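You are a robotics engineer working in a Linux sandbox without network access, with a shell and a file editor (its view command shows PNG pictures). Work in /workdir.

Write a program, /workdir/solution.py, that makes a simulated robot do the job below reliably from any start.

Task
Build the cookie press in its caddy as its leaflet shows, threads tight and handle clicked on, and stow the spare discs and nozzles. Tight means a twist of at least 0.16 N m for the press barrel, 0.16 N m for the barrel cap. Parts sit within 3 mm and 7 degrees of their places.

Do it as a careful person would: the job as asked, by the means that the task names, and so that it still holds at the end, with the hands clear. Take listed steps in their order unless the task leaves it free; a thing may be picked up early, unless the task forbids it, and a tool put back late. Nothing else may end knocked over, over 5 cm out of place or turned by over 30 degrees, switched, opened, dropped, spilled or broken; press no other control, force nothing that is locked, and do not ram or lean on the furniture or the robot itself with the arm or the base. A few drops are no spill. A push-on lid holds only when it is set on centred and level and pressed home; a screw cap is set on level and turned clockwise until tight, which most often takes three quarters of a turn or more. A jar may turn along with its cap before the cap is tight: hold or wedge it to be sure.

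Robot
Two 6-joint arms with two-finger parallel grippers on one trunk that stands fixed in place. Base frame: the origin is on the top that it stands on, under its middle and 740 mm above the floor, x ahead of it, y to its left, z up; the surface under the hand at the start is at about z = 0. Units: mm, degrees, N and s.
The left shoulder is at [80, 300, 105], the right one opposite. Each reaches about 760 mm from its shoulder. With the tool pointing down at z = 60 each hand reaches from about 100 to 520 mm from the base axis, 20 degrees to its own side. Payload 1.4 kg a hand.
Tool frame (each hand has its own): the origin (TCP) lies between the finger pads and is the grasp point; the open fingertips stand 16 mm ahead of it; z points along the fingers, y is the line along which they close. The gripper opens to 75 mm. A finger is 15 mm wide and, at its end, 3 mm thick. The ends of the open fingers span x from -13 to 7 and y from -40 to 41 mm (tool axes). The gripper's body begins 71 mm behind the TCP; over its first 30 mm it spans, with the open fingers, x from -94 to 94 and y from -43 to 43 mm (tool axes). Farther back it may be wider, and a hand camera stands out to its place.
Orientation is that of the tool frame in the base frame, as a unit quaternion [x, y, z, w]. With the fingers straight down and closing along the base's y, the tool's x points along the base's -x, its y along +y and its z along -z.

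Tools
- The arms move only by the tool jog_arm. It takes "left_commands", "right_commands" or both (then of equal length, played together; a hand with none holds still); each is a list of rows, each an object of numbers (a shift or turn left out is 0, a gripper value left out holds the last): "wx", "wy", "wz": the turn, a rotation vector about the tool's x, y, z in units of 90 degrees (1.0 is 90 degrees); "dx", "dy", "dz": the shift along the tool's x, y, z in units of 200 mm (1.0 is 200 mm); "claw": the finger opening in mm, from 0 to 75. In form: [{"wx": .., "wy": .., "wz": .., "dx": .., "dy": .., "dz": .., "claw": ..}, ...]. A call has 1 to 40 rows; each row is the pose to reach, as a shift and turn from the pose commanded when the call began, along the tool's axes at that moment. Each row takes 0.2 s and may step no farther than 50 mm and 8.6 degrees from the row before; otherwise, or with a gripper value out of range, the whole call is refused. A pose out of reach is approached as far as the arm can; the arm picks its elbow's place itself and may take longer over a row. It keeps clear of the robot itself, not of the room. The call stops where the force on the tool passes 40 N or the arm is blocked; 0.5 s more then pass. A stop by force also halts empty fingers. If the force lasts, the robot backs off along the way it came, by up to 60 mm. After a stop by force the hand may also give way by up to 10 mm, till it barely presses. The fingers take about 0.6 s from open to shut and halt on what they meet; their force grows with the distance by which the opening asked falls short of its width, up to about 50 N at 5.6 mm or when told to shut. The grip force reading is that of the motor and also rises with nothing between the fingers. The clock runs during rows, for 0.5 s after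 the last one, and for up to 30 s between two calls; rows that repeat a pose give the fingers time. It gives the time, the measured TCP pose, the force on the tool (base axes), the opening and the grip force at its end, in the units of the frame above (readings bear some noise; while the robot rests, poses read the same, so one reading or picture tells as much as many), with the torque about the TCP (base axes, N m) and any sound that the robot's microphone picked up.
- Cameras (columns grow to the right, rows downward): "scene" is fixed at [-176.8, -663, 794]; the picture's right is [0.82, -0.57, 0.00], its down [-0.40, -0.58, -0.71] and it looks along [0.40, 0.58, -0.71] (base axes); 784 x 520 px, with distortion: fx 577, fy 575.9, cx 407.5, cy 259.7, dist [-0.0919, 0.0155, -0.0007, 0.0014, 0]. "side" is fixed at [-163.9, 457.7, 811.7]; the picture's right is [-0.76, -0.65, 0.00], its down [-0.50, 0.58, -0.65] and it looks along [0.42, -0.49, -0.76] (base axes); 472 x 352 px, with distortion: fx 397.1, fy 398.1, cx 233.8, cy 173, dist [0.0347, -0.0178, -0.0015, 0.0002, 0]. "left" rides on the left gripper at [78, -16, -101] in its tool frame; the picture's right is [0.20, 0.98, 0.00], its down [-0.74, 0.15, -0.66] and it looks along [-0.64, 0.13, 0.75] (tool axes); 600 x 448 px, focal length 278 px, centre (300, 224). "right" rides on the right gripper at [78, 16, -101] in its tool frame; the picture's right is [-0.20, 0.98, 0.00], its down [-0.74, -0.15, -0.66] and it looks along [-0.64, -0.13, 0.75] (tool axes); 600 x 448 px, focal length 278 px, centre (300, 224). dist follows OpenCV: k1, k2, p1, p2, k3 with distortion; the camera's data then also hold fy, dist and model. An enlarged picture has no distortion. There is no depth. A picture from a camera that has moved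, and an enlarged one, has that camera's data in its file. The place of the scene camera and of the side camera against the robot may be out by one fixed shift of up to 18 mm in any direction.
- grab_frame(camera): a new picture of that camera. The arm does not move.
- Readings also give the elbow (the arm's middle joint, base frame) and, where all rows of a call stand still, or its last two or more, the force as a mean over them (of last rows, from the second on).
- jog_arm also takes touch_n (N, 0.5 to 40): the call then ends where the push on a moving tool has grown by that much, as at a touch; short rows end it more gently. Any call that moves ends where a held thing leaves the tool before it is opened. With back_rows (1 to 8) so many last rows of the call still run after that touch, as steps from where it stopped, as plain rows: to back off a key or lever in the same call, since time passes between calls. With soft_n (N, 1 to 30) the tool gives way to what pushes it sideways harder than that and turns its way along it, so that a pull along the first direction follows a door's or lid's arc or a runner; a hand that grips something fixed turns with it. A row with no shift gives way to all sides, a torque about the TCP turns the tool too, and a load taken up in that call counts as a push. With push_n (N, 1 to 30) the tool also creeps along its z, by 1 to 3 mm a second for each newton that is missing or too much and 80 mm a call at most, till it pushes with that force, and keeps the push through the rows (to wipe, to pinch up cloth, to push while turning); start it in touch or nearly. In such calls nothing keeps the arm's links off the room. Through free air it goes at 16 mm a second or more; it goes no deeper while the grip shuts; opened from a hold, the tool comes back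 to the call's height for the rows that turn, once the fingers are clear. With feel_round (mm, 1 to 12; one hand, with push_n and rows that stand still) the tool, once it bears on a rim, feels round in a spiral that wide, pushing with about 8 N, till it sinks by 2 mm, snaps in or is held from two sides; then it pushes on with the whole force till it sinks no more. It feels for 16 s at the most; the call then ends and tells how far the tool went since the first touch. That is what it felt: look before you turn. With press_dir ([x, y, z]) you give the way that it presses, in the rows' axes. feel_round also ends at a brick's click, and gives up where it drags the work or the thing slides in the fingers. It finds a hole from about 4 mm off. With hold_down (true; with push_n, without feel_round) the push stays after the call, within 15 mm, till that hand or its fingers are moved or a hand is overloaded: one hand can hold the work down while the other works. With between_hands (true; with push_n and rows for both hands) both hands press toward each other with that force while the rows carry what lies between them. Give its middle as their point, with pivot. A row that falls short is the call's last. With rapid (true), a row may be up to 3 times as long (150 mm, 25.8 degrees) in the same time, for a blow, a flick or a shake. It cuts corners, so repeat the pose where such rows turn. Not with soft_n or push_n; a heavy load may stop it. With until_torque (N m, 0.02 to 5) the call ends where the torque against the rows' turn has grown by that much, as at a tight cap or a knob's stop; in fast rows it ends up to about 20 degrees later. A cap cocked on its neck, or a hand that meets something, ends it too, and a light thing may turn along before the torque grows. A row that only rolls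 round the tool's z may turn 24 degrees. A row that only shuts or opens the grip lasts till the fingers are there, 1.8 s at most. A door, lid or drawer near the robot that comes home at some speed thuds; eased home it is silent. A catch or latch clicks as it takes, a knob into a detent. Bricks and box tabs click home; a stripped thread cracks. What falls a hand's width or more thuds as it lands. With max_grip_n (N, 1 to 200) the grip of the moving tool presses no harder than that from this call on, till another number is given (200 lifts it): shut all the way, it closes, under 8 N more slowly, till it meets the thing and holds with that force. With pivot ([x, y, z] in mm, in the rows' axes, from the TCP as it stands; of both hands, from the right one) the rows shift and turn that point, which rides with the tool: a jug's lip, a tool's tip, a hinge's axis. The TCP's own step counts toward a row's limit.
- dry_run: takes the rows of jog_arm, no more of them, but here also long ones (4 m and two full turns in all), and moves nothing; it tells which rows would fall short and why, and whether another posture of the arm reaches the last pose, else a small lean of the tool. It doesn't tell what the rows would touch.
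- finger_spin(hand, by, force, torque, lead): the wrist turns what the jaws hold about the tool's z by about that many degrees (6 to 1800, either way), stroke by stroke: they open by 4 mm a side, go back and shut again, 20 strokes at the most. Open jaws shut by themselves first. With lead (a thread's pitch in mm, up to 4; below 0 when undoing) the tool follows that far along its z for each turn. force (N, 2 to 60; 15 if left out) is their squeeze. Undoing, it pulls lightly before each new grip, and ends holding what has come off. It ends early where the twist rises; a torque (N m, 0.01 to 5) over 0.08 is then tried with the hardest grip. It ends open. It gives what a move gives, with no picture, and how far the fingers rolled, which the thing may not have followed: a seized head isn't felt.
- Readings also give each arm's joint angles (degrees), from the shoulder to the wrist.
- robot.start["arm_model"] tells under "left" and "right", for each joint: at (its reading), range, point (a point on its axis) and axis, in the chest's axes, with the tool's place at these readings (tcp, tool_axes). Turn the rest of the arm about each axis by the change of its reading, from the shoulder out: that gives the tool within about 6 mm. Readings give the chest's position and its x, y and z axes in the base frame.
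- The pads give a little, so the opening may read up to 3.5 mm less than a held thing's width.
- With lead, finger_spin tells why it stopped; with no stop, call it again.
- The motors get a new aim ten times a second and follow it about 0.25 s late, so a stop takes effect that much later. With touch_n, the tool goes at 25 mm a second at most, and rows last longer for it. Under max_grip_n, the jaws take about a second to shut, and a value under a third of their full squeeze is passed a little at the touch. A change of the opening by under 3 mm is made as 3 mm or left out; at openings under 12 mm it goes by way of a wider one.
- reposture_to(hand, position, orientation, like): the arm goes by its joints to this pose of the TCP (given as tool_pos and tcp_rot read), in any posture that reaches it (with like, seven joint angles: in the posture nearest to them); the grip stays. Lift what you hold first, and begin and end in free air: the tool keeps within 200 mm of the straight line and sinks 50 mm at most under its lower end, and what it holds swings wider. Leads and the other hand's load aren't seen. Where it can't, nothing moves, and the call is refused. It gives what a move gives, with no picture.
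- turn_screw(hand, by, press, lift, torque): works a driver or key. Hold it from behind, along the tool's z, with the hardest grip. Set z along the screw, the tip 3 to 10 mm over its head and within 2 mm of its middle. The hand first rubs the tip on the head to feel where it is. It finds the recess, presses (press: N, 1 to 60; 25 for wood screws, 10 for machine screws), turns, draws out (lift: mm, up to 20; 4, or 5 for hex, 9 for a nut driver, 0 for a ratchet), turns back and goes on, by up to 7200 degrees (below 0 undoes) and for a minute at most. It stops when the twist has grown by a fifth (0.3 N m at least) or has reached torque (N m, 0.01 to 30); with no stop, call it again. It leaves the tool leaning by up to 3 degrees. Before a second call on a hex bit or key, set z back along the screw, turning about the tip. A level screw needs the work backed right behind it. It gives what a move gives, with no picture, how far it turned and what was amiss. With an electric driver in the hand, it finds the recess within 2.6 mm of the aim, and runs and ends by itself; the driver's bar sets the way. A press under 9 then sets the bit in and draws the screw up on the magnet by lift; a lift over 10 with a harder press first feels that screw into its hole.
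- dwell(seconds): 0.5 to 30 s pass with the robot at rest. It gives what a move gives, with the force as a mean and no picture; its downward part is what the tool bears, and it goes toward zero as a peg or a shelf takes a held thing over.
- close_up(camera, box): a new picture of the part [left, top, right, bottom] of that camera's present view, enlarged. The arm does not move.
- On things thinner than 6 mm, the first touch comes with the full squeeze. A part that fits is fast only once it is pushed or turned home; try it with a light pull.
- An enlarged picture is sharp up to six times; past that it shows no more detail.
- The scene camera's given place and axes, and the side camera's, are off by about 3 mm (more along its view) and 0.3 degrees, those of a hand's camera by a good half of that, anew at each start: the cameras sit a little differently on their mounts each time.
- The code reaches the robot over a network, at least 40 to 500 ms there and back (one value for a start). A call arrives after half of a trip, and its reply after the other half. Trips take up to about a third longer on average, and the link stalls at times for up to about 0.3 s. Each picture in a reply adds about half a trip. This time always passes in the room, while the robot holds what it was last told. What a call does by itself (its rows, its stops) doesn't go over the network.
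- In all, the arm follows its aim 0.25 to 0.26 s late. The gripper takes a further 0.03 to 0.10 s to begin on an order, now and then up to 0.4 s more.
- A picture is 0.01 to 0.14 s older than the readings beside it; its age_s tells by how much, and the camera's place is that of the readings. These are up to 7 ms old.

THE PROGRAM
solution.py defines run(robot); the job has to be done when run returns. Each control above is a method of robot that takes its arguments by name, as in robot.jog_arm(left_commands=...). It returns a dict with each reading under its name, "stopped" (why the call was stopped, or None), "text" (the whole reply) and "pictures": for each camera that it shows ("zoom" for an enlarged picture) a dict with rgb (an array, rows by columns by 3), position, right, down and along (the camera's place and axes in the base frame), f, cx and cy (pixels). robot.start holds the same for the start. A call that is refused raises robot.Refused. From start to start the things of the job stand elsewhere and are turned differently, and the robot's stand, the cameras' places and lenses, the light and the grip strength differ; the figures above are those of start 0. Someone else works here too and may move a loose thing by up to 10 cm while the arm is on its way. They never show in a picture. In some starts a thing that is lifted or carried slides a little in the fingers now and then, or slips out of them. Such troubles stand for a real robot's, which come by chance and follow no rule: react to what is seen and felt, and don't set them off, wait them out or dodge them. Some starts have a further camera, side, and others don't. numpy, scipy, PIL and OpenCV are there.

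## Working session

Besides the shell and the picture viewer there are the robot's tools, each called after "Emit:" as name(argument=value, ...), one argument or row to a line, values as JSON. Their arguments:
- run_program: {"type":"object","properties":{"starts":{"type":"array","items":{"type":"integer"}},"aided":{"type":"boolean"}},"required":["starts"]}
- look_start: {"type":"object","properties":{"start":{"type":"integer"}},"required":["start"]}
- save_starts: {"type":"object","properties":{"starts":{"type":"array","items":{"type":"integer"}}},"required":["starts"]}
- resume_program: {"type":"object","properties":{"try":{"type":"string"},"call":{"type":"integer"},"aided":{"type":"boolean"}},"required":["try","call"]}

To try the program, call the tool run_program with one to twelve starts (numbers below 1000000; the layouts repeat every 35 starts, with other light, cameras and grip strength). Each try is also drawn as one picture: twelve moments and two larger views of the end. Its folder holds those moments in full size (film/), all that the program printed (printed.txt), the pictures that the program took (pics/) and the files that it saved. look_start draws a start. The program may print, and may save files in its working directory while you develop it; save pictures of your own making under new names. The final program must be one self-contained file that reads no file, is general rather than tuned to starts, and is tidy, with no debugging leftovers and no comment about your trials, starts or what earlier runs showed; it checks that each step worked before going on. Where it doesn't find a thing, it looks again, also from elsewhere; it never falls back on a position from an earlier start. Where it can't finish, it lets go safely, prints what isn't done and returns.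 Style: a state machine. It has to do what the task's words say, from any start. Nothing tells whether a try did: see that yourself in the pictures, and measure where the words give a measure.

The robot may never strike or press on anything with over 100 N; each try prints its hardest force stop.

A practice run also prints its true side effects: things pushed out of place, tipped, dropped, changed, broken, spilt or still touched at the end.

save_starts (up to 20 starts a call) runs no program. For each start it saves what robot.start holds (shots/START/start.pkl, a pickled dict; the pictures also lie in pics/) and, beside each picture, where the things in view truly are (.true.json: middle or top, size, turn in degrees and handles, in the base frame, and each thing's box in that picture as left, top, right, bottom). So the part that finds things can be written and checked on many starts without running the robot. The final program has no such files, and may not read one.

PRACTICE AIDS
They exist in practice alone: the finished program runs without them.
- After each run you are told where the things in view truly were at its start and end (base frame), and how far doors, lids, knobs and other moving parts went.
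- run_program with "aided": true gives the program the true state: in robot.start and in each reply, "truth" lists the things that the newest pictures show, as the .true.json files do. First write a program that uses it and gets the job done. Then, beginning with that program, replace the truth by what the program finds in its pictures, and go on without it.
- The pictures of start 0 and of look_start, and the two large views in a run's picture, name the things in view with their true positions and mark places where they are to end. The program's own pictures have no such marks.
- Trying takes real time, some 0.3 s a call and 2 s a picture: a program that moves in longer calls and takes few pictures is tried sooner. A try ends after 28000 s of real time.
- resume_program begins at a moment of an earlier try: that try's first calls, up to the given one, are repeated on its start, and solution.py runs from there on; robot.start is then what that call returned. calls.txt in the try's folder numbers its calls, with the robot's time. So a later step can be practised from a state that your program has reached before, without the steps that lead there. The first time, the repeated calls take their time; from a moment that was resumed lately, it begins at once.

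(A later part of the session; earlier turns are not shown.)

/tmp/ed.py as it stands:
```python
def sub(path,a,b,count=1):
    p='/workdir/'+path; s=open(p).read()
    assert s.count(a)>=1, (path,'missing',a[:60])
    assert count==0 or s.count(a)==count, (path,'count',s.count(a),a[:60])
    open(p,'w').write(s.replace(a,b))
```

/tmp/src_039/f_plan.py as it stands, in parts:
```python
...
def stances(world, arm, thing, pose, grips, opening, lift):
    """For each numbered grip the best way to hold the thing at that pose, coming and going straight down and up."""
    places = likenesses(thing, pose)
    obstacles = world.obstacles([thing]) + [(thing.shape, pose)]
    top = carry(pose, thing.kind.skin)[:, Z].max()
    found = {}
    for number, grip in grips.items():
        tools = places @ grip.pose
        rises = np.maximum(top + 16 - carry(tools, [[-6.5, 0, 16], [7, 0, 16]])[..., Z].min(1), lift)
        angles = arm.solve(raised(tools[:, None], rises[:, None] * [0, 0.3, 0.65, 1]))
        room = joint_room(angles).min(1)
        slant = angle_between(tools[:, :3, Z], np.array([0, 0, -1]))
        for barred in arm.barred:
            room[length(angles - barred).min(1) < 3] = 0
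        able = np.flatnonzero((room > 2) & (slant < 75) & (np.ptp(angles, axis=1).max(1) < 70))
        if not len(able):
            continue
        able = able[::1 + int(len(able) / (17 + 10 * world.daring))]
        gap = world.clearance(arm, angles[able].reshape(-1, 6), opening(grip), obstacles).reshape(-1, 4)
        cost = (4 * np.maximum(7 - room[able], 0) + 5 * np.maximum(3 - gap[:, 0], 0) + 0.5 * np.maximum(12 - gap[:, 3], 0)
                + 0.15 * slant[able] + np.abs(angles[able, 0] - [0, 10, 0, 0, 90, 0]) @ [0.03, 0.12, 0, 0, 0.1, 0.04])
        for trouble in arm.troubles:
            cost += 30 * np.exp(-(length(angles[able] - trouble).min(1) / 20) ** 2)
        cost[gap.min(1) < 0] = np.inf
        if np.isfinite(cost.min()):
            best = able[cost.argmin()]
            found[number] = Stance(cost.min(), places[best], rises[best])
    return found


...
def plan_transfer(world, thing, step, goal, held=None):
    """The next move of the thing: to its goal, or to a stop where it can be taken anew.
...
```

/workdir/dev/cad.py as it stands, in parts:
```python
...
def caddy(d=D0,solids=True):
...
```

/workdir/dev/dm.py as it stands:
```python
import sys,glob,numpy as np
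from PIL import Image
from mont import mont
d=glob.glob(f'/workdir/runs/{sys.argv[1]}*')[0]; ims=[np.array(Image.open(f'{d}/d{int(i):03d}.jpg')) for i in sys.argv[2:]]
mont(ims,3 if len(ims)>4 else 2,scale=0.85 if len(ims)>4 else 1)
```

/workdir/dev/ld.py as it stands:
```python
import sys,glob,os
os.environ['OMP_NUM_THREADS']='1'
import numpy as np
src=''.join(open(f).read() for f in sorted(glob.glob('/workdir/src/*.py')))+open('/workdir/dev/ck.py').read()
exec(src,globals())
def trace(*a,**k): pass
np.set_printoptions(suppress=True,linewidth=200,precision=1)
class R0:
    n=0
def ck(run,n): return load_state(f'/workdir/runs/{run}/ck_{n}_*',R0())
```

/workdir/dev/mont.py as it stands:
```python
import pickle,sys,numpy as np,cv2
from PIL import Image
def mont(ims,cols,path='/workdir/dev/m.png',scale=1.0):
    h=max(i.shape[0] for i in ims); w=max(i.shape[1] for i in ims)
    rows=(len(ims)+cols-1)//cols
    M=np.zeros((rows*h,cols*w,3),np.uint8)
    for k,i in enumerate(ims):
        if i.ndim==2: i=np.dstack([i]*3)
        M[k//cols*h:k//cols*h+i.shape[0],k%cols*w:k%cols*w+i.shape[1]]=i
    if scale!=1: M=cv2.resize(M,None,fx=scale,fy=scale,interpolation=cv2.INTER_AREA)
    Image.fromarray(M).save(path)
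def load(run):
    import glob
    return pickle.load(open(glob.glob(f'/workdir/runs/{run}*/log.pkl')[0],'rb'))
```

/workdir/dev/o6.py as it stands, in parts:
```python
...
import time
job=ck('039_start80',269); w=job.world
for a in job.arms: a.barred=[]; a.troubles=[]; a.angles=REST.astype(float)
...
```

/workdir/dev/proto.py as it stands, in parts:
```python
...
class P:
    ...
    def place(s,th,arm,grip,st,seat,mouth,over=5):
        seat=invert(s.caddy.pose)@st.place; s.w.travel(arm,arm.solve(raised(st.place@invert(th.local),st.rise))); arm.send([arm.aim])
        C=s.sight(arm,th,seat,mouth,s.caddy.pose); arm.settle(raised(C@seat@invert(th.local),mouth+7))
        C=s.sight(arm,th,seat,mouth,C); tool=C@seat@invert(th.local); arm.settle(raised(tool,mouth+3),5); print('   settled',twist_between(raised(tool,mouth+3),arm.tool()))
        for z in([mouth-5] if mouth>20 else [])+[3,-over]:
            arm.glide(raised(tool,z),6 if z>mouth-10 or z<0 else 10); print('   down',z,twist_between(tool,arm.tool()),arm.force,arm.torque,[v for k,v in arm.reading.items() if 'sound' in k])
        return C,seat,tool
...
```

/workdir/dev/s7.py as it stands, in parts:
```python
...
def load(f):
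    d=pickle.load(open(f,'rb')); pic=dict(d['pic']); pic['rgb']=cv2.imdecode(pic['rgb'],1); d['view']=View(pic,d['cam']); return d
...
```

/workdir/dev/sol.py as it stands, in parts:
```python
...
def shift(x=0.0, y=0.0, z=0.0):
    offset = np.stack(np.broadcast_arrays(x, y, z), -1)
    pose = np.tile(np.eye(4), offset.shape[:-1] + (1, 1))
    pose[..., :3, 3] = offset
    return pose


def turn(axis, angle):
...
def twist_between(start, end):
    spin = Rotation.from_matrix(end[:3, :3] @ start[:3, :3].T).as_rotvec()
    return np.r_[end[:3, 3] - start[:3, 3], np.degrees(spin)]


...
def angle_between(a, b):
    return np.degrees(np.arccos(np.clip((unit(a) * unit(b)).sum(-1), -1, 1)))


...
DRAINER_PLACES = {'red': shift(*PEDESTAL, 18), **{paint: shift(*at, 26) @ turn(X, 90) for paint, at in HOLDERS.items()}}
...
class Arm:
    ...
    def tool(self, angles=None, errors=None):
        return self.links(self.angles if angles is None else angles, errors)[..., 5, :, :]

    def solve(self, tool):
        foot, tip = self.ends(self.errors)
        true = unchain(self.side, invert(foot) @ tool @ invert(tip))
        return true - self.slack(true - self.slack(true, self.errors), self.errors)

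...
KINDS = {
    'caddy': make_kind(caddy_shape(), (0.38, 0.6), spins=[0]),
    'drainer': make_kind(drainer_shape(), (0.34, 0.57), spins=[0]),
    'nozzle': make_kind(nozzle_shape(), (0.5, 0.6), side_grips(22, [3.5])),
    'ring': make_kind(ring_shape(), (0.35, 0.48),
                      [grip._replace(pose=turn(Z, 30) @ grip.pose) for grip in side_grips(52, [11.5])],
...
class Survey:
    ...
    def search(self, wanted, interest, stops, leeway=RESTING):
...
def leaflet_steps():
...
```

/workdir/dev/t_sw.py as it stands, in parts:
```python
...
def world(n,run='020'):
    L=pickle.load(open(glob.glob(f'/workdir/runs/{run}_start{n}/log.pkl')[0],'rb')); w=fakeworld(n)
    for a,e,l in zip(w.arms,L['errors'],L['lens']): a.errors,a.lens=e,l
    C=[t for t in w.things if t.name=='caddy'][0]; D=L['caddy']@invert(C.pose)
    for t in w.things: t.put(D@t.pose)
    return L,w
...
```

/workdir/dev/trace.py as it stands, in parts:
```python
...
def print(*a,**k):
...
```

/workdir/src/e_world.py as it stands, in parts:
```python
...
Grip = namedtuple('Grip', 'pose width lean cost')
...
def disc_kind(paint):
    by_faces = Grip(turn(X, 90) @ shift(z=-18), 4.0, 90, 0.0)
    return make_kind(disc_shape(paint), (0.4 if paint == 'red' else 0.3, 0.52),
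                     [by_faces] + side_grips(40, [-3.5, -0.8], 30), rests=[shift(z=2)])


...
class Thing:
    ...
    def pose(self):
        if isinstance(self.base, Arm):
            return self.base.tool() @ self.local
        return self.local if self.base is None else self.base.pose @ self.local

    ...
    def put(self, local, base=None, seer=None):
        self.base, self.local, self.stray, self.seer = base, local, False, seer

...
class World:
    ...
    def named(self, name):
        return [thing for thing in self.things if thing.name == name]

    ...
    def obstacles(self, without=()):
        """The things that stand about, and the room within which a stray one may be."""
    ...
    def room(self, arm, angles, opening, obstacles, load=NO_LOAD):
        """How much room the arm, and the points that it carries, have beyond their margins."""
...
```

Emit:
run_program(
  starts=[715085,293651,851412,411883,912664,792545,965796,608589],
  aided=true,
)

```text
start 715085: the program ran to its end; ended at 1190 s after 646 calls; force stops 0; side effects: none; picture: runs/042_start715085/film.png
truly, at the start (base frame, mm): cookie press caddy middle [308.0, -163.0, 14.0], turned -109.0 degrees; six-sided foot ring middle [147.0, -150.0, 14.0], turned 30.0 degrees; red pattern disc middle [348.0, 79.0, 18.0], turned -73.0 degrees; green pattern disc middle [448.0, 77.0, 26.0], turned -73.0 degrees; blue pattern disc middle [387.0, 121.0, 26.0], turned -73.0 degrees; yellow pattern disc middle [405.0, 63.0, 26.0], turned -73.0 degrees; purple pattern disc middle [430.0, 134.0, 26.0], turned -73.0 degrees; plunger middle [250.0, -516.0, 80.0], turned -49.0 degrees; icing nozzle middle [172.0, 332.0, 20.0], turned 110.0 degrees; icing nozzle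 middle [151.0, 86.0, 20.0], turned 4.0 degrees; icing nozzle middle [125.0, 173.0, 20.0], turned 139.0 degrees; icing nozzle middle [482.0, 266.0, 20.0], turned 84.0 degrees; press barrel middle [211.0, -401.0, 25.0], turned -179.0 degrees; barrel cap middle [427.0, -373.0, 9.0], turned -73.0 degrees; plunger handle middle [438.0, -264.0, 14.0], turned 179.0 degrees; drilled rail middle [350.0, 390.0, 12.0], turned 0.0 degrees
truly, at the end (base frame, mm): cookie press caddy middle [308.0, -163.0, 14.0], turned -109.0 degrees; six-sided foot ring middle [308.0, -163.0, 28.0], turned 70.0 degrees; red pattern disc middle [308.0, -163.0, 41.0], turned -106.0 degrees; green pattern disc middle [368.0, -60.0, 34.0], turned -107.0 degrees; blue pattern disc middle [351.0, -111.0, 34.0], turned -109.0 degrees; yellow pattern disc middle [327.0, -45.0, 34.0], turned -109.0 degrees; purple pattern disc middle [309.0, -96.0, 34.0], turned -109.0 degrees; plunger middle [307.0, -163.0, 123.0], turned 26.0 degrees; icing nozzle middle [251.0, -264.0, 34.0], turned 13.0 degrees; icing nozzle middle [310.0, -233.0, 34.0], turned -60.0 degrees; icing nozzle middle [266.0, -218.0, 34.0], turned 92.0 degrees; icing nozzle middle [294.0, -279.0, 34.0], turned -30.0 degrees; press barrel middle [308.0, -163.0, 95.0], turned 165.0 degrees; barrel cap middle [308.0, -163.0, 155.0], turned -26.0 degrees; plunger handle middle [307.0, -163.0, 205.0], turned -177.0 degrees; square post middle [370.0, 470.0, 93.0], turned -90.0 degrees
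Setback: the yellow part was not gripped
The press is built and the spare parts are stowed.

start 293651: the program ran to its end; ended at 1141 s after 638 calls; force stops 0; side effects: none; picture: runs/042_start293651/film.png
truly, at the start (base frame, mm): cookie press caddy middle [283.0, -197.0, 14.0], turned -89.0 degrees; six-sided foot ring middle [348.0, -412.0, 14.0], turned -57.0 degrees; red pattern disc middle [325.0, 65.0, 18.0], turned -100.0 degrees; green pattern disc middle [413.0, 18.0, 26.0], turned -100.0 degrees; blue pattern disc middle [379.0, 85.0, 26.0], turned -100.0 degrees; yellow pattern disc middle [369.0, 25.0, 26.0], turned -100.0 degrees; purple pattern disc middle [424.0, 77.0, 26.0], turned -100.0 degrees; plunger middle [332.0, -618.0, 80.0], turned -138.0 degrees; icing nozzle middle [111.0, -139.0, 20.0], turned 158.0 degrees; icing nozzle middle [385.0, 193.0, 20.0], turned 92.0 degrees; icing nozzle middle [220.0, 58.0, 20.0], turned 77.0 degrees; icing nozzle middle [183.0, -290.0, 20.0], turned 129.0 degrees; press barrel middle [417.0, -209.0, 25.0], turned 6.0 degrees; barrel cap middle [143.0, -381.0, 9.0], turned -32.0 degrees; plunger handle middle [207.0, -591.0, 14.0], turned -153.0 degrees; square post middle [370.0, 370.0, 93.0], turned -90.0 degrees
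truly, at the end (base frame, mm): cookie press caddy middle [283.0, -197.0, 14.0], turned -89.0 degrees; six-sided foot ring middle [283.0, -197.0, 28.0], turned -30.0 degrees; red pattern disc middle [284.0, -197.0, 41.0], turned -55.0 degrees; green pattern disc middle [305.0, -78.0, 34.0], turned -90.0 degrees; blue pattern disc middle [307.0, -133.0, 34.0], turned -89.0 degrees; yellow pattern disc middle [261.0, -78.0, 34.0], turned -89.0 degrees; purple pattern disc middle [262.0, -132.0, 34.0], turned -90.0 degrees; plunger middle [283.0, -196.0, 123.0], turned -65.0 degrees; icing nozzle middle [262.0, -264.0, 34.0], turned 126.0 degrees; icing nozzle middle [264.0, -311.0, 34.0], turned 82.0 degrees; icing nozzle middle [310.0, -311.0, 34.0], turned 16.0 degrees; icing nozzle middle [308.0, -262.0, 34.0], turned 65.0 degrees; press barrel middle [283.0, -197.0, 95.0], turned -173.0 degrees; barrel cap middle [283.0, -197.0, 155.0], turned -33.0 degrees; plunger handle middle [283.0, -196.0, 205.0], turned -65.0 degrees; square post middle [370.0, 370.0, 93.0], turned -90.0 degrees
Setback: the right arm was stopped
The press is built and the spare parts are stowed.

start 851412: the program ran to its end; ended at 1185 s after 571 calls; force stops 0; side effects: none; picture: runs/042_start851412/film.png
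truly, at the start (base frame, mm): cookie press caddy middle [210.0, -105.0, 14.0], turned -41.0 degrees; six-sided foot ring middle [166.0, -368.0, 14.0], turned 14.0 degrees; red pattern disc middle [325.0, 166.0, 18.0], turned -69.0 degrees; green pattern disc middle [425.0, 171.0, 26.0], turned -69.0 degrees; blue pattern disc middle [362.0, 211.0, 26.0], turned -69.0 degrees; yellow pattern disc middle [383.0, 155.0, 26.0], turned -69.0 degrees; purple pattern disc middle [404.0, 227.0, 26.0], turned -69.0 degrees; plunger middle [409.0, -21.0, 80.0], turned 142.0 degrees; icing nozzle middle [232.0, 311.0, 20.0], turned -77.0 degrees; icing nozzle middle [509.0, 249.0, 20.0], turned -71.0 degrees; icing nozzle middle [341.0, 61.0, 20.0], turned -103.0 degrees; icing nozzle middle [191.0, 118.0, 20.0], turned 13.0 degrees; press barrel middle [421.0, -167.0, 25.0], turned 108.0 degrees; barrel cap middle [402.0, -420.0, 9.0], turned 156.0 degrees; plunger handle middle [401.0, -312.0, 14.0], turned -129.0 degrees; disc drainer middle [367.0, 183.0, 10.0], turned -69.0 degrees
truly, at the end (base frame, mm): cookie press caddy middle [210.0, -105.0, 14.0], turned -41.0 degrees; six-sided foot ring middle [210.0, -105.0, 28.0], turned 138.0 degrees; red pattern disc middle [210.0, -105.0, 41.0], turned -59.0 degrees; green pattern disc middle [135.0, -8.0, 34.0], turned -41.0 degrees; blue pattern disc middle [177.0, -46.0, 34.0], turned -40.0 degrees; yellow pattern disc middle [106.0, -43.0, 34.0], turned -40.0 degrees; purple pattern disc middle [149.0, -80.0, 34.0], turned -40.0 degrees; plunger middle [210.0, -105.0, 123.0], turned 156.0 degrees; icing nozzle middle [282.0, -196.0, 34.0], turned 163.0 degrees; icing nozzle middle [312.0, -161.0, 34.0], turned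 -131.0 degrees; icing nozzle middle [275.0, -129.0, 34.0], turned 133.0 degrees; icing nozzle middle [246.0, -165.0, 34.0], turned 23.0 degrees; press barrel middle [210.0, -105.0, 95.0], turned 96.0 degrees; barrel cap middle [210.0, -105.0, 155.0], turned -126.0 degrees; plunger handle middle [210.0, -105.0, 205.0], turned -73.0 degrees; disc drainer middle [369.0, 184.0, 10.0], turned -69.0 degrees
The press is built and the spare parts are stowed.

start 411883: the program ran to its end; ended at 1080 s after 578 calls; force stops 0; side effects: none; picture: runs/042_start411883/film.png
truly, at the start (base frame, mm): cookie press caddy middle [291.0, -5.0, 14.0], turned -90.0 degrees; six-sided foot ring middle [239.0, -229.0, 14.0], turned 105.0 degrees; red pattern disc middle [316.0, 228.0, 18.0], turned -87.0 degrees; green pattern disc middle [413.0, 201.0, 26.0], turned -87.0 degrees; blue pattern disc middle [364.0, 259.0, 26.0], turned -87.0 degrees; yellow pattern disc middle [368.0, 199.0, 26.0], turned -87.0 degrees; purple pattern disc middle [409.0, 261.0, 26.0], turned -87.0 degrees; plunger middle [442.0, -271.0, 80.0], turned 145.0 degrees; icing nozzle middle [366.0, 325.0, 20.0], turned -14.0 degrees; icing nozzle middle [114.0, 94.0, 20.0], turned 97.0 degrees; icing nozzle middle [187.0, 64.0, 20.0], turned 130.0 degrees; icing nozzle middle [408.0, 380.0, 20.0], turned 161.0 degrees; press barrel middle [404.0, 42.0, 25.0], turned -92.0 degrees; barrel cap middle [117.0, -100.0, 9.0], turned 146.0 degrees; plunger handle middle [199.0, -346.0, 14.0], turned -18.0 degrees; disc drainer middle [361.0, 230.0, 10.0], turned -87.0 degrees
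truly, at the end (base frame, mm): cookie press caddy middle [291.0, -5.0, 14.0], turned -90.0 degrees; six-sided foot ring middle [291.0, -5.0, 28.0], turned 150.0 degrees; red pattern disc middle [292.0, -6.0, 41.0], turned -121.0 degrees; green pattern disc middle [315.0, 114.0, 34.0], turned 91.0 degrees; blue pattern disc middle [315.0, 60.0, 34.0], turned 90.0 degrees; yellow pattern disc middle [270.0, 112.0, 34.0], turned -89.0 degrees; purple pattern disc middle [270.0, 58.0, 34.0], turned -89.0 degrees; plunger middle [291.0, -6.0, 123.0], turned -167.0 degrees; icing nozzle middle [316.0, -119.0, 34.0], turned -70.0 degrees; icing nozzle middle [270.0, -72.0, 34.0], turned 68.0 degrees; icing nozzle middle [316.0, -71.0, 34.0], turned 97.0 degrees; icing nozzle middle [270.0, -120.0, 34.0], turned 92.0 degrees; press barrel middle [291.0, -5.0, 95.0], turned -80.0 degrees; barrel cap middle [291.0, -5.0, 155.0], turned 176.0 degrees; plunger handle middle [291.0, -6.0, 205.0], turned 129.0 degrees; disc drainer middle [361.0, 230.0, 10.0], turned -87.0 degrees
The press is built and the spare parts are stowed.

start 912664: the program ran to its end; ended at 1212 s after 635 calls; force stops 0; side effects: none; picture: runs/042_start912664/film.png
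truly, at the start (base frame, mm): cookie press caddy middle [294.0, 6.0, 14.0], turned -87.0 degrees; six-sided foot ring middle [140.0, 41.0, 14.0], turned -119.0 degrees; red pattern disc middle [350.0, 259.0, 18.0], turned -90.0 degrees; green pattern disc middle [445.0, 227.0, 26.0], turned -90.0 degrees; blue pattern disc middle [399.0, 287.0, 26.0], turned -90.0 degrees; yellow pattern disc middle [400.0, 227.0, 26.0], turned -90.0 degrees; purple pattern disc middle [444.0, 287.0, 26.0], turned -90.0 degrees; plunger middle [412.0, -255.0, 80.0], turned 55.0 degrees; icing nozzle middle [200.0, 396.0, 20.0], turned -176.0 degrees; icing nozzle middle [346.0, 360.0, 20.0], turned -57.0 degrees; icing nozzle middle [401.0, 116.0, 20.0], turned -39.0 degrees; icing nozzle middle [380.0, -35.0, 20.0], turned -82.0 degrees; press barrel middle [446.0, -160.0, 25.0], turned 179.0 degrees; barrel cap middle [173.0, -106.0, 9.0], turned 86.0 degrees; plunger handle middle [172.0, -227.0, 14.0], turned -172.0 degrees; disc drainer middle [395.0, 259.0, 10.0], turned -90.0 degrees
truly, at the end (base frame, mm): cookie press caddy middle [294.0, 6.0, 14.0], turned -87.0 degrees; six-sided foot ring middle [294.0, 6.0, 28.0], turned -88.0 degrees; red pattern disc middle [294.0, 5.0, 41.0], turned -131.0 degrees; green pattern disc middle [313.0, 124.0, 34.0], turned 93.0 degrees; blue pattern disc middle [316.0, 71.0, 34.0], turned 93.0 degrees; yellow pattern disc middle [269.0, 124.0, 34.0], turned 93.0 degrees; purple pattern disc middle [272.0, 69.0, 34.0], turned 93.0 degrees; plunger middle [294.0, 5.0, 123.0], turned 100.0 degrees; icing nozzle middle [278.0, -110.0, 34.0], turned 95.0 degrees; icing nozzle middle [324.0, -107.0, 34.0], turned 147.0 degrees;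 icing nozzle middle [276.0, -61.0, 34.0], turned -12.0 degrees; icing nozzle middle [321.0, -59.0, 34.0], turned -132.0 degrees; press barrel middle [294.0, 6.0, 95.0], turned -167.0 degrees; barrel cap middle [294.0, 6.0, 155.0], turned 116.0 degrees; plunger handle middle [294.0, 5.0, 205.0], turned 134.0 degrees; disc drainer middle [393.0, 259.0, 10.0], turned -90.0 degrees
Setback: the nozzle part was not gripped
Setback: the nozzle part is not where it was
The press is built and the spare parts are stowed.

start 792545: the program ran to its end; ended at 1299 s after 614 calls; force stops 0; side effects: none; picture: runs/042_start792545/film.png
truly, at the start (base frame, mm): cookie press caddy middle [250.0, 1.0, 14.0], turned -129.0 degrees; six-sided foot ring middle [350.0, -292.0, 14.0], turned 97.0 degrees; red pattern disc middle [371.0, 281.0, 18.0], turned -97.0 degrees; green pattern disc middle [461.0, 238.0, 26.0], turned -97.0 degrees; blue pattern disc middle [424.0, 303.0, 26.0], turned -97.0 degrees; yellow pattern disc middle [417.0, 244.0, 26.0], turned -97.0 degrees; purple pattern disc middle [468.0, 298.0, 26.0], turned -97.0 degrees; plunger middle [419.0, -120.0, 80.0], turned -90.0 degrees; icing nozzle middle [162.0, 231.0, 20.0], turned -131.0 degrees; icing nozzle middle [480.0, 6.0, 20.0], turned 170.0 degrees; icing nozzle middle [304.0, 195.0, 20.0], turned -170.0 degrees; icing nozzle middle [436.0, 167.0, 20.0], turned -102.0 degrees; press barrel middle [226.0, -371.0, 25.0], turned -93.0 degrees; barrel cap middle [255.0, -236.0, 9.0], turned -24.0 degrees; plunger handle middle [484.0, -288.0, 14.0], turned 93.0 degrees; disc drainer middle [415.0, 276.0, 10.0], turned -97.0 degrees
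truly, at the end (base frame, mm): cookie press caddy middle [250.0, 1.0, 14.0], turned -129.0 degrees; six-sided foot ring middle [250.0, 1.0, 28.0], turned 170.0 degrees; red pattern disc middle [249.0, 1.0, 41.0], turned -143.0 degrees; green pattern disc middle [342.0, 77.0, 34.0], turned 51.0 degrees; blue pattern disc middle [310.0, 36.0, 34.0], turned 51.0 degrees; yellow pattern disc middle [307.0, 104.0, 34.0], turned -128.0 degrees; purple pattern disc middle [273.0, 62.0, 34.0], turned -129.0 degrees; plunger middle [249.0, 0.0, 123.0], turned -64.0 degrees; icing nozzle middle [161.0, -75.0, 34.0], turned 112.0 degrees; icing nozzle middle [197.0, -103.0, 34.0], turned -163.0 degrees; press barrel middle [250.0, 1.0, 95.0], turned -108.0 degrees; barrel cap middle [250.0, 1.0, 155.0], turned 42.0 degrees; plunger handle middle [249.0, 0.0, 205.0], turned 154.0 degrees; disc drainer middle [415.0, 276.0, 10.0], turned -97.0 degrees; drilled rail middle [350.0, 490.0, 12.0], turned 0.0 degrees; square post middle [370.0, 570.0, 93.0], turned -90.0 degrees
The press is built and the spare parts are stowed.

start 965796: the program ran to its end; ended at 1233 s after 643 calls; force stops 0; side effects: none; picture: runs/042_start965796/film.png
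truly, at the start (base frame, mm): cookie press caddy middle [337.0, -72.0, 14.0], turned 17.0 degrees; six-sided foot ring middle [267.0, -498.0, 14.0], turned -97.0 degrees; red pattern disc middle [338.0, 190.0, 18.0], turned -88.0 degrees; green pattern disc middle [434.0, 162.0, 26.0], turned -88.0 degrees; blue pattern disc middle [387.0, 220.0, 26.0], turned -88.0 degrees; yellow pattern disc middle [389.0, 160.0, 26.0], turned -88.0 degrees; purple pattern disc middle [432.0, 222.0, 26.0], turned -88.0 degrees; plunger middle [431.0, -233.0, 80.0], turned -56.0 degrees; icing nozzle middle [411.0, 52.0, 20.0], turned -19.0 degrees; icing nozzle middle [291.0, 95.0, 20.0], turned -46.0 degrees; icing nozzle middle [615.0, 175.0, 20.0], turned -92.0 degrees; icing nozzle middle [114.0, -1.0, 20.0], turned 167.0 degrees; press barrel middle [179.0, -232.0, 25.0], turned 121.0 degrees; barrel cap middle [529.0, -371.0, 9.0], turned 146.0 degrees; plunger handle middle [192.0, -415.0, 14.0], turned 119.0 degrees; disc drainer middle [383.0, 192.0, 10.0], turned -88.0 degrees
truly, at the end (base frame, mm): cookie press caddy middle [337.0, -72.0, 14.0], turned 17.0 degrees; six-sided foot ring middle [337.0, -72.0, 28.0], turned -43.0 degrees; red pattern disc middle [337.0, -72.0, 41.0], turned -124.0 degrees; green pattern disc middle [217.0, -85.0, 34.0], turned 18.0 degrees; blue pattern disc middle [270.0, -68.0, 34.0], turned 18.0 degrees; yellow pattern disc middle [231.0, -126.0, 34.0], turned -163.0 degrees; purple pattern disc middle [281.0, -110.0, 34.0], turned 18.0 degrees; plunger middle [336.0, -72.0, 123.0], turned -25.0 degrees; icing nozzle middle [407.0, -73.0, 34.0], turned -76.0 degrees; icing nozzle middle [452.0, -58.0, 34.0], turned -6.0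 degrees; icing nozzle middle [438.0, -15.0, 34.0], turned 129.0 degrees; press barrel middle [337.0, -72.0, 95.0], turned 141.0 degrees; barrel cap middle [337.0, -72.0, 155.0], turned -155.0 degrees; plunger handle middle [336.0, -72.0, 205.0], turned -128.0 degrees; square post middle [370.0, 520.0, 93.0], turned -90.0 degrees; drilled rail middle [350.0, 440.0, 12.0], turned 0.0 degrees
Setback: the nozzle part is not where it was
Setback: the nozzle part did not go in
Setback: the fingers did not get round the barrel part
The press is built and the spare parts are stowed.

start 608589: the program ran to its end; ended at 1253 s after 592 calls; force stops 0; side effects: none; picture: runs/042_start608589/film.png
truly, at the start (base frame, mm): cookie press caddy middle [290.0, -122.0, 14.0], turned -91.0 degrees; six-sided foot ring middle [172.0, 4.0, 14.0], turned -126.0 degrees; red pattern disc middle [286.0, 136.0, 18.0], turned -92.0 degrees; green pattern disc middle [380.0, 101.0, 26.0], turned -92.0 degrees; blue pattern disc middle [336.0, 163.0, 26.0], turned -92.0 degrees; yellow pattern disc middle [335.0, 103.0, 26.0], turned -92.0 degrees; purple pattern disc middle [381.0, 161.0, 26.0], turned -92.0 degrees; plunger middle [438.0, -168.0, 80.0], turned 30.0 degrees; icing nozzle middle [441.0, 68.0, 20.0], turned -112.0 degrees; icing nozzle middle [192.0, 112.0, 20.0], turned -127.0 degrees; icing nozzle middle [184.0, 197.0, 20.0], turned -30.0 degrees; icing nozzle middle [93.0, 86.0, 20.0], turned 69.0 degrees; press barrel middle [426.0, -68.0, 25.0], turned 177.0 degrees; barrel cap middle [177.0, -190.0, 9.0], turned -72.0 degrees; plunger handle middle [362.0, -526.0, 14.0], turned -122.0 degrees; drilled rail middle [350.0, 390.0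, 12.0], turned 0.0 degrees
truly, at the end (base frame, mm): cookie press caddy middle [290.0, -122.0, 14.0], turned -91.0 degrees; six-sided foot ring middle [290.0, -122.0, 28.0], turned -152.0 degrees; red pattern disc middle [290.0, -123.0, 41.0], turned -121.0 degrees; green pattern disc middle [316.0, -3.0, 34.0], turned 90.0 degrees; blue pattern disc middle [314.0, -57.0, 34.0], turned -91.0 degrees; yellow pattern disc middle [271.0, -6.0, 34.0], turned -91.0 degrees; purple pattern disc middle [271.0, -57.0, 34.0], turned 90.0 degrees; plunger middle [289.0, -123.0, 123.0], turned 42.0 degrees; icing nozzle middle [313.0, -189.0, 34.0], turned -130.0 degrees; icing nozzle middle [268.0, -188.0, 34.0], turned -127.0 degrees; icing nozzle middle [267.0, -236.0, 34.0], turned -101.0 degrees; icing nozzle middle [312.0, -237.0, 34.0], turned 1.0 degrees; press barrel middle [290.0, -122.0, 95.0], turned 31.0 degrees; barrel cap middle [290.0, -122.0, 155.0], turned -169.0 degrees; plunger handle middle [289.0, -123.0, 205.0], turned -31.0 degrees; square post middle [370.0, 470.0, 93.0], turned -90.0 degrees
The press is built and the spare parts are stowed.
```

```bash
cd /workdir; cat > dev/ok.py <<'E'
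import sys,re,glob,numpy as np
exec(open('/workdir/dev/ld.py').read())
seats={}
for s in leaflet_steps(): seats.setdefault(s.name,[]).append((s.seat@np.r_[KINDS[s.name].shape.middle,1])[:3])
for run in sorted(glob.glob(f'/workdir/runs/{sys.argv[1]}_*')):
    L=open(run+'/log.txt').read().split('\n'); out=[]; last=None
    for l in L:
        m=re.search(r'check (\w+) m=([\d.]+).*tilt (\d+) incaddy \[(.*?)\]',l)
        if m: last=m
        if '== choose' in l and last:
            p=np.array(last[4].split(),float); d=min(np.linalg.norm(p-s) for s in seats[last[1]]); out.append(f'{last[1][:2]}{d:.1f}/{last[2][1:]}'); last=None
    print(run.split('start')[1],' '.join(out))
E
python dev/ok.py 042; for s in 715085 912664 965796 293651; do echo == $s; grep -n -B7 -A9 "Setback" runs/042_start$s/log.txt | grep -v -E "CHECKP|== (vet|choose|recover)" | sed 's/  */ /g; s/real=.*//' | cut -c1-150; done
```

```text
293651 gr0.6/.76 bl1.2/.74 ye1.4/.71 pu1.4/.69 no0.6/.61 no0.6/.67 no1.1/.64 no1.0/.58 ri0.0/.57 re1.4/.67 ba0.5/.72 pl1.4/.77 ca0.0/.79 ha1.0/.61
411883 gr1.0/.74 bl1.0/.68 ye2.8/.77 pu2.2/.75 no1.0/.65 no1.4/.66 no1.0/.79 no1.4/.79 ri0.0/.52 re0.0/.75 ba1.1/.72 pl0.0/.79 ca0.0/.81 ha1.0/.61
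608589 gr0.4/.73 bl1.8/.73 ye2.5/.71 pu0.7/.71 no0.6/.76 no1.3/.75 no0.6/.77 no1.1/.74 ri1.0/.56 re1.0/.66 ba0.5/.73 pl1.0/.78 ca0.0/.78 ha1.4/.66
715085 gr2.1/.72 bl0.9/.71 ye0.5/.66 pu1.4/.76 no0.9/.75 no0.4/.80 no0.5/.75 no1.0/.75 ri0.0/.60 re0.0/.70 ba0.5/.73 pl0.9/.82 ca0.0/.76 ha1.0/.66
792545 gr1.0/.75 bl1.2/.73 ye2.2/.75 pu2.2/.74 no0.6/.73 no1.6/.76 no0.4/.81 no1.3/.81 ri0.0/.51 re1.0/.82 ba1.5/.71 pl1.0/.80 ca0.0/.71 ha1.4/.68
851412 gr2.2/.71 bl0.5/.62 ye1.8/.81 pu2.4/.58 no1.3/.69 no0.6/.71 no0.8/.81 no0.6/.85 ri1.1/.45 re0.0/.69 ba0.5/.73 pl1.1/.73 ca0.0/.72 ha0.2/.63
912664 gr1.6/.78 bl1.4/.72 ye1.6/.79 pu1.3/.73 no0.5/.71 no0.5/.67 no0.4/.75 no1.0/.73 ri0.0/.49 re1.0/.79 ba0.5/.70 pl1.0/.80 ca0.0/.81 ha1.0/.68
965796 gr1.4/.71 bl1.3/.61 ye1.0/.69 pu0.7/.78 no1.1/.76 no0.9/.72 no1.2/.66 no1.8/.82 ri1.4/.51 re1.0/.71 ba0.5/.70 pl1.4/.77 ca0.0/.72 ha1.1/.63
== 715085
77-141 == approach yellow t=None 
78-141 plan yellow left lean 90 final 23 from [388.9 71.1 26. ]
79-143 [41] refit drainer m=0.57 moved [-0.2 -1.7 0.8 0. -0.1 -0.1] 
80-143 [42] approach yellow m=0.62 moved [ 0. -0.1 1.1] err [-1.5 1.7 1.1] tilt 90 incaddy [-244.9 17.2 26. ]
81-143 == grasp yellow t=None 
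82-154 grasp 9.9 [ 0.5 0.1 -0.7 -0.1 0.1 -0. ]
83:155 !! Setback: the yellow part was not gripped
88-156 == approach yellow t=317.8 
89-156 plan yellow left lean 90 final 53 from [388.7 69.3 26. ]
90-158 [43] refit drainer m=0.57 moved [ 0.2 -0.5 0.9 0.2 -0. 0.1] 
91-158 [44] approach yellow m=0.62 moved [ 0.1 -0.3 1.1] err [-2.2 1.1 1.1] tilt 90 incaddy [-245.3 18.1 26. ]
92-158 == grasp yellow t=None 
== 912664
121-197 == approach nozzle t=None 
122-197 plan nozzle left lean -30 final 60 from [374.5 -36. 0. ]
123-199 [57] approach nozzle m=0.83 moved [ 1.3 -0.5 0. ] err [2.2 1.1 0. ] tilt 0 incaddy [45.4 83.7 20. ]
124-199 == grasp nozzle t=None 
125-207 grasp 0.0 [ 0.2 -0.1 -0.4 0.1 0. -0.1]
126:208 !! Setback: the nozzle part was not gripped
131-209 == approach nozzle t=438.5 
132-209 plan nozzle left lean -30 final 69 from [375.8 -36.5 0. ]
133-211 [58] approach nozzle m=0.10 moved [17.8 -3. 0.1] err [-53.5 39.2 0.1] tilt 0 incaddy [ 89.3 155.5 20. ]
134:211 !! Setback: the nozzle part is not where it was
138-212 == seek nozzle t=443.1 
139-215 [59] spot barrel m=0.73 score 0.27 at [ 502.7 -163. 28.4] err [ 2.2 2.6 -0.2] tilt 93 incaddy [173.7 143.1 25. ]
140-216 [60] spot nozzle m=0.78 score 0.29 at [449.4 -76.5 -0.1] err [ 2.3 2.1 -0.1] tilt 0 incaddy [ 89.3 155.5 20. ]
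== 965796
178-297 [77] spot nozzle m=0.75 score 0.39 at [621.5 162.3 -0.5] err [ 2.2 -1.3 -0.5] tilt 0 incaddy [338.1 154.9 20. ]
182-297 == approach nozzle t=None 
183-297 plan nozzle left lean -30 final 75 from [621.5 162.3 0. ]
184-300 [78] approach nozzle m=0.45 moved [-13.7 -3.8 -0.6] err [-11.5 -5.2 -0.6] tilt 0 incaddy [338.1 154.9 20. ]
185:300 !! Setback: the nozzle part is not where it was
189-300 == seek nozzle t=None 
190-304 [79] spot nozzle m=0.74 score 0.56 at [623.6 160.4 -0.7] err [ 4.3 -3.2 -0.7] tilt 0 incaddy [338.1 154.9 20. ]
194-304 == approach nozzle t=None 
--
203-329 [83] refit caddy m=0.70 moved [-0.1 0.1 0.5 -0.1 0.3 0. ] 
204-334 down 4.0 [ 0.3 0.9 10.2 0.3 -0.3 -0. ] [ 1.4 -1. 1.6] 
205-336 down stirred [ 0.6 1. 7.5 0.3 -0.5 -0.2] [-1. 1.6 1.2] 
206-337 down -5.0 [ 0.7 1. 7. 0.3 -0.6 -0.2] [-0.7 -0.8 3.4] 
207-339 down stirred [ 0.8 1.3 6.2 0.4 -0.5 -0.3] [1. 0.1 2.7] 
208-341 down stirred [ 0.3 0.8 6.3 0.6 -0.6 -0.1] [ 0.2 -1. 2.6] 
209-341 == miss nozzle t=657.4 
210:343 !! Setback: the nozzle part did not go in
214-344 == replan nozzle t=661.4 
215-344 == bring nozzle t=661.4 
216-345 == witness nozzle t=662.9 
217-347 [84] refit caddy m=0.60 moved [-0.9 5.8 -0.7 -0.2 -0. 0.1] 
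218-349 [85] refit caddy m=0.70 moved [0.6 3.1 0.6 0.1 0.2 0.1] 
219-350 [86] in hand nozzle m=0.66 moved [-1.6 -3.9 1.7 0.9 -0.9 -0. ] err [ 0.3 -1. 0.2] tilt 1 incaddy [109. -19.7 79. ]
--
280-440 == approach barrel t=817.4 
281-440 plan barrel right lean 20 final 25 from [ 340. -215.3 0. ]
282-442 [106] approach barrel m=0.71 moved [ 3.7 1.9 -2.7] err [-0.1 1.8 -3.2] tilt 0 incaddy [ -31.5 -130.5 63. ]
283-442 == grasp barrel t=None 
284:451 !! Setback: the fingers did not get round the barrel part
289-452 == approach barrel t=832.9 
290-452 plan barrel right lean 20 final 30 from [ 343.7 -213.4 0. ]
291-454 [107] approach barrel m=0.69 moved [-1.2 -0.8 1.1] err [-2. 0.6 0.6] tilt 0 incaddy [ -31.5 -130.5 63. ]
292-454 == grasp barrel t=None 
293-463 grasp 42.0 [-0.9 0.5 0.1 0.1 0.1 0. ]
== 293651
336-515 == approach cap t=None 
337-515 plan cap right lean 0 stop [ 340. -454.3 0. ] 114 from [ 137.3 -378.8 0. ]
338-517 [117] approach cap m=0.67 moved [-0.6 -0.4 -2.1] err [-1.6 -1.5 -1.7] tilt 0 incaddy [ 181.5 -143.2 9. ]
339-517 == grasp cap t=None 
340:518 !! Setback: the right arm was stopped
341-518 !! short: row 1 (row 1: the arm would meet the robot's body; short by 4.0 mm and 0.0 degrees)
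346-521 == approach cap t=None 
347-521 plan cap right lean -15 stop [ 305. -454.3 0. ] 128 from [ 136.7 -379.2 0. ]
348-523 [118] approach cap m=0.66 moved [-2. 1. -1.8] err [-3.6 -0.6 -1.4] tilt 0 incaddy [ 181.5 -143.2 9. ]
349-523 == grasp cap t=None 
```

```bash
cd /workdir; cat src/c_shapes.py | sed -n 1,147p; sed -n 141,158p runs/042_start715085/calls.txt; cd dev; python dm.py 042_start715085 42 44
```

```text
# ---------------------------------------------------------------- the parts

SLOTS = {'green': (-118, 24), 'blue': (-64, 24), 'yellow': (-118, -20), 'purple': (-64, -20)}
PEGS = [(x, y) for x in (66, 114) for y in (24, -22)]
HOLDERS = {'green': (30, 50), 'blue': (-30, 5), 'yellow': (30, 5), 'purple': (-30, 50)}
PEDESTAL = (0, -45)
DRAINER_PLACES = {'red': shift(*PEDESTAL, 18), **{paint: shift(*at, 26) @ turn(X, 90) for paint, at in HOLDERS.items()}}
DECK = 14.0


def plate(shape, half_x, half_y, top, rounding, paint):
    inner = rectangle(half_x - rounding, half_y - rounding, top - rounding)
    for start, end in zip(inner, np.roll(inner, 1, 0)):
        shape.cone(start, end, (rounding, rounding), 8.0)
    lips = [rectangle(half_x - rounding + c, half_y - rounding + c, top - rounding + s)
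            for c, s, _ in polygon(rounding, 0, 16)[:5]]
    shape.solid(np.vstack(lips + [rectangle(half_x, half_y, 1)]), paint)
    shape.block(0, top, half=(half_x, half_y))


def socket(shape, at, outer, inner, bottom, top, chamfer, paint):
    rim, foot = rectangle(*outer, top, *at), rectangle(*outer, bottom, *at)
    throat = rectangle(*inner, top - chamfer, *at)
    for loop in (rim, foot, throat):
        shape.loop(loop)
    for start, end in zip(rim, foot):
        shape.line(start, end)
    mouth = rectangle(inner[0] + chamfer, inner[1] + chamfer, top, *at)
    shape.walls([rim, foot, throat, mouth, rectangle(*inner, bottom, *at)], paint)
    shape.block(bottom, top, half=outer, at=at)


def caddy_shape():
    shape = Shape()
    plate(shape, 150, 50, DECK, 3, 'teal')
    for paint, at in SLOTS.items():
        socket(shape, at, (23.3, 5.45), (20.15, 2.35), DECK, 28, 1.5, paint)
    pocket = [hexagon(31.1, 23), hexagon(31.1, DECK), hexagon(26.4, 21), hexagon(26.4, DECK)]
    for loop in pocket:
        shape.loop(loop, 5.0)
    shape.walls(pocket + [hexagon(28.4, 23)], 'teal')
    shape.block(DECK, 23, 35)
    for x, y in PEGS:
        shape.lathe([(7.4, DECK), (7.4, 26), (5.4, 28)], 'teal', (0, 1), x, y)
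        shape.block(DECK, 28, 7.4, at=(x, y))
    return shape


def drainer_shape():
    shape = Shape()
    plate(shape, 62, 75, 6, 2, 'slate')
    for at in HOLDERS.values():
        socket(shape, at, (23.5, 5.5), (21.5, 3.5), 6, 21.5, 0.1, 'slate')
    shape.block(6, 16, 14, at=PEDESTAL)
    return shape


def disc_shape(paint):
    """The red disc is seen lying flat, where the bevel of its rim takes a little off its outline."""
    shape, bevel = Shape(), 0.3 if paint == 'red' else 0.0
    shape.lathe([(20 - bevel, bevel - 2), (20 - bevel, 2 - bevel)], paint)
    shape.block(-2, 2, 20)
    return shape


def nozzle_shape():
    shape = Shape()
    shape.lathe([(11, 0), (11, 16), (3.5, 40)], 'grey', (0, 2))
    shape.circle(2.55, 40)
    for bottom, top, radius in ((0, 20, 11), (20, 30, 8.5), (30, 40, 5.5)):
        shape.block(bottom, top, radius)
    return shape


def ring_shape():
    shape = Shape()
    foot, shoulder = hexagon(26, 0), hexagon(26, 19)
    for loop in (foot, shoulder):
        shape.loop(loop, 4.0)
    for start, end in zip(foot, shoulder):
        shape.line(start, end, 4.0)
    shape.solid(np.vstack([foot, shoulder]), 'black')
    shape.lathe([(23.5, 19), (23.5, 28)], 'black')
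    shape.block(0, 19, 28)
    shape.block(19, 28, 23.5)
    return shape


def barrel_shape():
    shape = Shape()
    shape.lathe([(27.5, 0), (27.5, 14)], 'steel')
    shape.lathe([(21.5, 14), (21.5, 125)], 'steel')
    shape.circle(18.5, 125)
    shape.block(0, 14, 27.5)
    shape.block(14, 125, 21.5)
    return shape


def plunger_shape():
    shape = Shape()
    shape.lathe([(17, 0), (17, 8)], 'white')
    shape.lathe([(4.95, 8), (4.95, 158.5), (3.45, 160)], 'steel')
    shape.block(0, 8, 17)
    shape.block(8, 160, 5)
    return shape


def cap_shape():
    shape = Shape()
    shape.lathe([(26.5, 0), (26.5, 18)], 'black')
    shape.block(0, 18, 26.5)
    return shape


def handle_shape():
    shape = Shape()
    shape.lathe([(9.8, 0), (9.8, 16)], 'red', (0,))
    shape.lathe([(18, 16)] + [(14.5 + c, 23.5 + s) for c, s, _ in polygon(3.5, 0, 12)[:4]], 'red', (0, 1, 2, 3))
    shape.block(0, 16, 9.8)
    shape.block(16, 27, 18)
    return shape


def stand_shape():
    """The plates under the arms and the foot of the mast between them."""
    shape = Shape()
    for y in (300, -300):
        shape.solid(np.vstack([rectangle(42, 106, z, 60, y) for z in (0, 4)]), 'slate')
    shape.solid(np.vstack([polygon(52, 0, 12), polygon(52, 90, 12), polygon(32, 400, 12) - [105, 0, 0]]), 'slate')
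    return shape


def fingers_shape(opening):
    shape = Shape()
    sections = ((16, -6.5, 0, 1.8), (-8.6, -24.2, 0, 5.8), (-48.9, -61.5, 2.6, 21.6))
    for side in (1, -1):
        loops = [np.array([[7, inner, z], [7, outer, z], [back, outer, z], [back, inner, z]]) * [1, side, 1]
                 + [0, side * opening / 2, 0] for z, back, inner, outer in sections]
        shape.loop(loops[0], 1.5)
        for near, far, step in zip(loops, loops[1:], (2.0, 6.0)):
            shape.solid(np.vstack([near, far]), 'black')
            for start, end in zip(near, far):
                shape.line(start, end, step)
    shape.solid(np.vstack([rectangle(50, 25 + opening / 2, z, -43) for z in (-56, -100)]), 'black')
    return shape


141 295.9 s close_up
142 301.3 s jog_arm
143 301.4 s close_up
144 302.7 s jog_arm
145 303.8 s jog_arm
146 304.8 s jog_arm
147 306.0 s jog_arm
148 307.1 s jog_arm
149 308.1 s jog_arm
150 309.3 s jog_arm
151 310.3 s jog_arm
152 311.3 s jog_arm
153 312.3 s jog_arm
154 314.3 s jog_arm
155 315.9 s jog_arm
156 317.8 s jog_arm
157 319.6 s jog_arm
158 319.7 s close_up
```

View /workdir/dev/m.png

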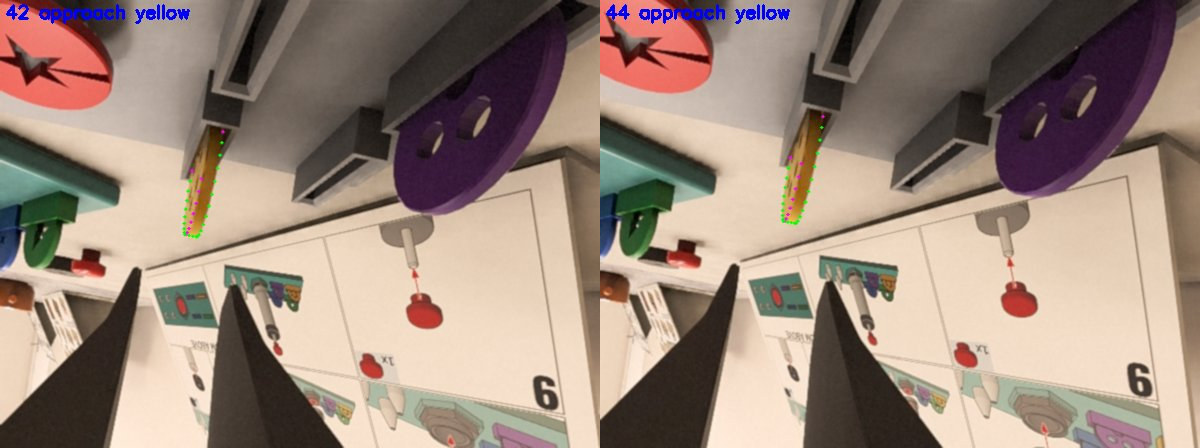

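```bash
cd /workdir/dev; cat > s1.py <<'E'
from ld import *
import pickle,glob,re
for run in sorted(glob.glob('/workdir/runs/042_*')+glob.glob('/workdir/runs/039_*')):
    out=[]
    for l in open(run+'/log.txt'):
        m=re.search(r'\[(\d+)\] (approach|in hand) (green|blue|yellow|purple)',l)
        if m:
            d=pickle.load(open(f'{run}/d{int(m[1]):03d}.pkl','rb')); t=d['tool']
            out.append(f"{m[3][0] if m[2]=='approach' else '>'}{angle_between(t[:3,2],np.array([0,0,-1.]))*np.sign(-t[2,0]):.0f}")
        m=re.search(r'grasp ([\d.]+) ',l)
        if m and float(m[1])<12: out.append(f'({m[1]})')
    print(run[-8:],' '.join(out))
E
python s1.py
```

```text
_start19 g-0 (3.0) >-0 b25 (3.0) >-0 y-0 (3.0) >-0 p20 (3.0) >0 (8.7)
_start31 g0 (3.0) >0 b30 (3.0) >1 y-0 (3.0) >-5 p10 (3.0) >0 (8.7)
_start47 g-0 (3.0) >5 b-0 (3.0) >5 y-1 (3.0) >5 p-0 (3.0) >-0 (8.6)
_start50 g10 (3.1) >6 b-5 (3.1) >10 y6 (3.1) >0 p-0 (3.1) >5 (8.6)
_start65 g0 (3.1) >4 b0 (3.1) >5 y1 (3.1) >-0 p0 (3.1) >0 (8.6)
9_start7 g-0 (3.1) >0 b-15 (3.1) >-0 y5 (3.1) >1 p-15 (3.1) >-1 (8.8)
9_start8 g0 (3.0) >5 b0 (3.0) >0 y0 (3.0) >15 p0 (3.0) >1 (8.7)
_start80 g-0 (3.1) >-0 b-0 (3.1) >0 y0 (3.1) >-5 p-1 (3.1) >0 (8.8)
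rt293651 g15 (2.9) >0 >45 b15 (2.9) >-0 y10 (2.9) >-1 p25 (2.9) >-0 (8.6)
rt411883 g0 (3.0) >0 b-1 (3.0) >-0 y-1 (3.0) >-0 p-0 (3.0) >0 (8.8)
rt608589 g-0 (3.1) >-0 b-1 (3.1) >5 y-5 (3.1) >0 p-0 (3.1) >5 (8.8)
rt715085 g50 (3.0) >30 b24 (3.0) >20 y50 (9.9) y50 (3.0) >6 p20 (3.0) >10 (8.7)
rt792545 g0 (3.1) >-10 b0 (3.1) >-0 y0 (3.1) >-0 p0 (3.1) >-1 (8.8)
rt851412 g-0 (3.1) >4 b5 (3.1) >0 y-0 (3.1) >-10 p1 (3.1) >-0 (8.8)
rt912664 g0 (3.0) >5 b0 (3.0) >6 y-0 (3.0) >-5 p-1 (3.0) >5 (0.0) (8.9) (8.9)
rt965796 g-0 (2.9) >-0 b0 (3.1) >-0 y35 (3.1) >-0 p0 (3.1) >-20 (8.5)
```

```bash
cd /workdir; cat > /tmp/e4.py <<'E'
exec(open('/tmp/ed.py').read())
sub('src/e_world.py','''    by_faces = Grip(turn(X, 90) @ shift(z=-18), 4.0, 90, 0.0)
''','''    by_faces = [Grip(turn(X, 90) @ shift(z=-out), 4.0, 90, cost) for out, cost in ((18, 0.0), (22, 6.0))]
''')
sub('src/e_world.py','''[by_faces] + side_grips''','''by_faces + side_grips''')
sub('src/f_plan.py','''opening(grip), obstacles).reshape(-1, 4)
''','''opening(grip), obstacles).reshape(-1, 4)
        if grip.width < 5:
            gap[:, 0] = np.minimum(gap[:, 0], world.room(arm, angles[able, 0], grip.width, obstacles[:-1]))
''')
E
python /tmp/e4.py; cd dev; cat > s2.py <<'E'
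from ld import *
import glob
for run,n in (('042_start965796',452),('039_start8',294),('039_start8',295)):
    if not glob.glob(f'/workdir/runs/{run}/ck_{n}_*'): continue
    job=ck(run,n); a=job.arm; q=a.troubles[-1]
    print(run,q,twist_between(job.tool,a.tool(q)),a.solve(job.tool)-q,job.tool[:3,2]*100)
for n in (141,):
    job=ck('042_start715085',n); w=job.world
    for st in job.steps[:4]:
        th=w.named(st.name)[0]; th.put(DRAINER_PLACES[st.name],w.things[1])
    for st in job.steps[:4]:
        th=w.named(st.name)[0]
        p=plan_transfer(w,th,st,job.caddy.pose@st.seat); t=p.source.place@p.grip.pose
        print(st.name,p.arm.name,round(p.cost),p.grip.cost,angle_between(t[:3,2],np.array([0,0,-1.])),angle_between((p.target.place@p.grip.pose)[:3,2],np.array([0,0,-1.])))
        th.put(st.seat,job.caddy)
E
python s2.py
```

```text
042_start965796 [ 18.4  -2.1 116.6  44.1  89.5  -2.5] [ 3.5  0.4  1.8 -0.  -1.  -0.1] [-0.1  0.2  0.1  0.7 -0.3 -0. ] [ 31.4  11.5 -94.2]
039_start8 [-37.9  56.1  48.5  36.6  74.1 -21.8] [ 0.8 -1.   3.9 -0.4 -0.2 -0. ] [-0.   0.1  0.5 -0.3 -0.2  0.1] [ 63.6 -10.4 -76.5]Traceback (most recent call last):
  File "/workdir/dev/s2.py", line 13, in <module>
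    p=plan_transfer(w,th,st,job.caddy.pose@st.seat); t=p.source.place@p.grip.pose
                                                       ^^^^^^^^
AttributeError: 'NoneType' object has no attribute 'source'
```

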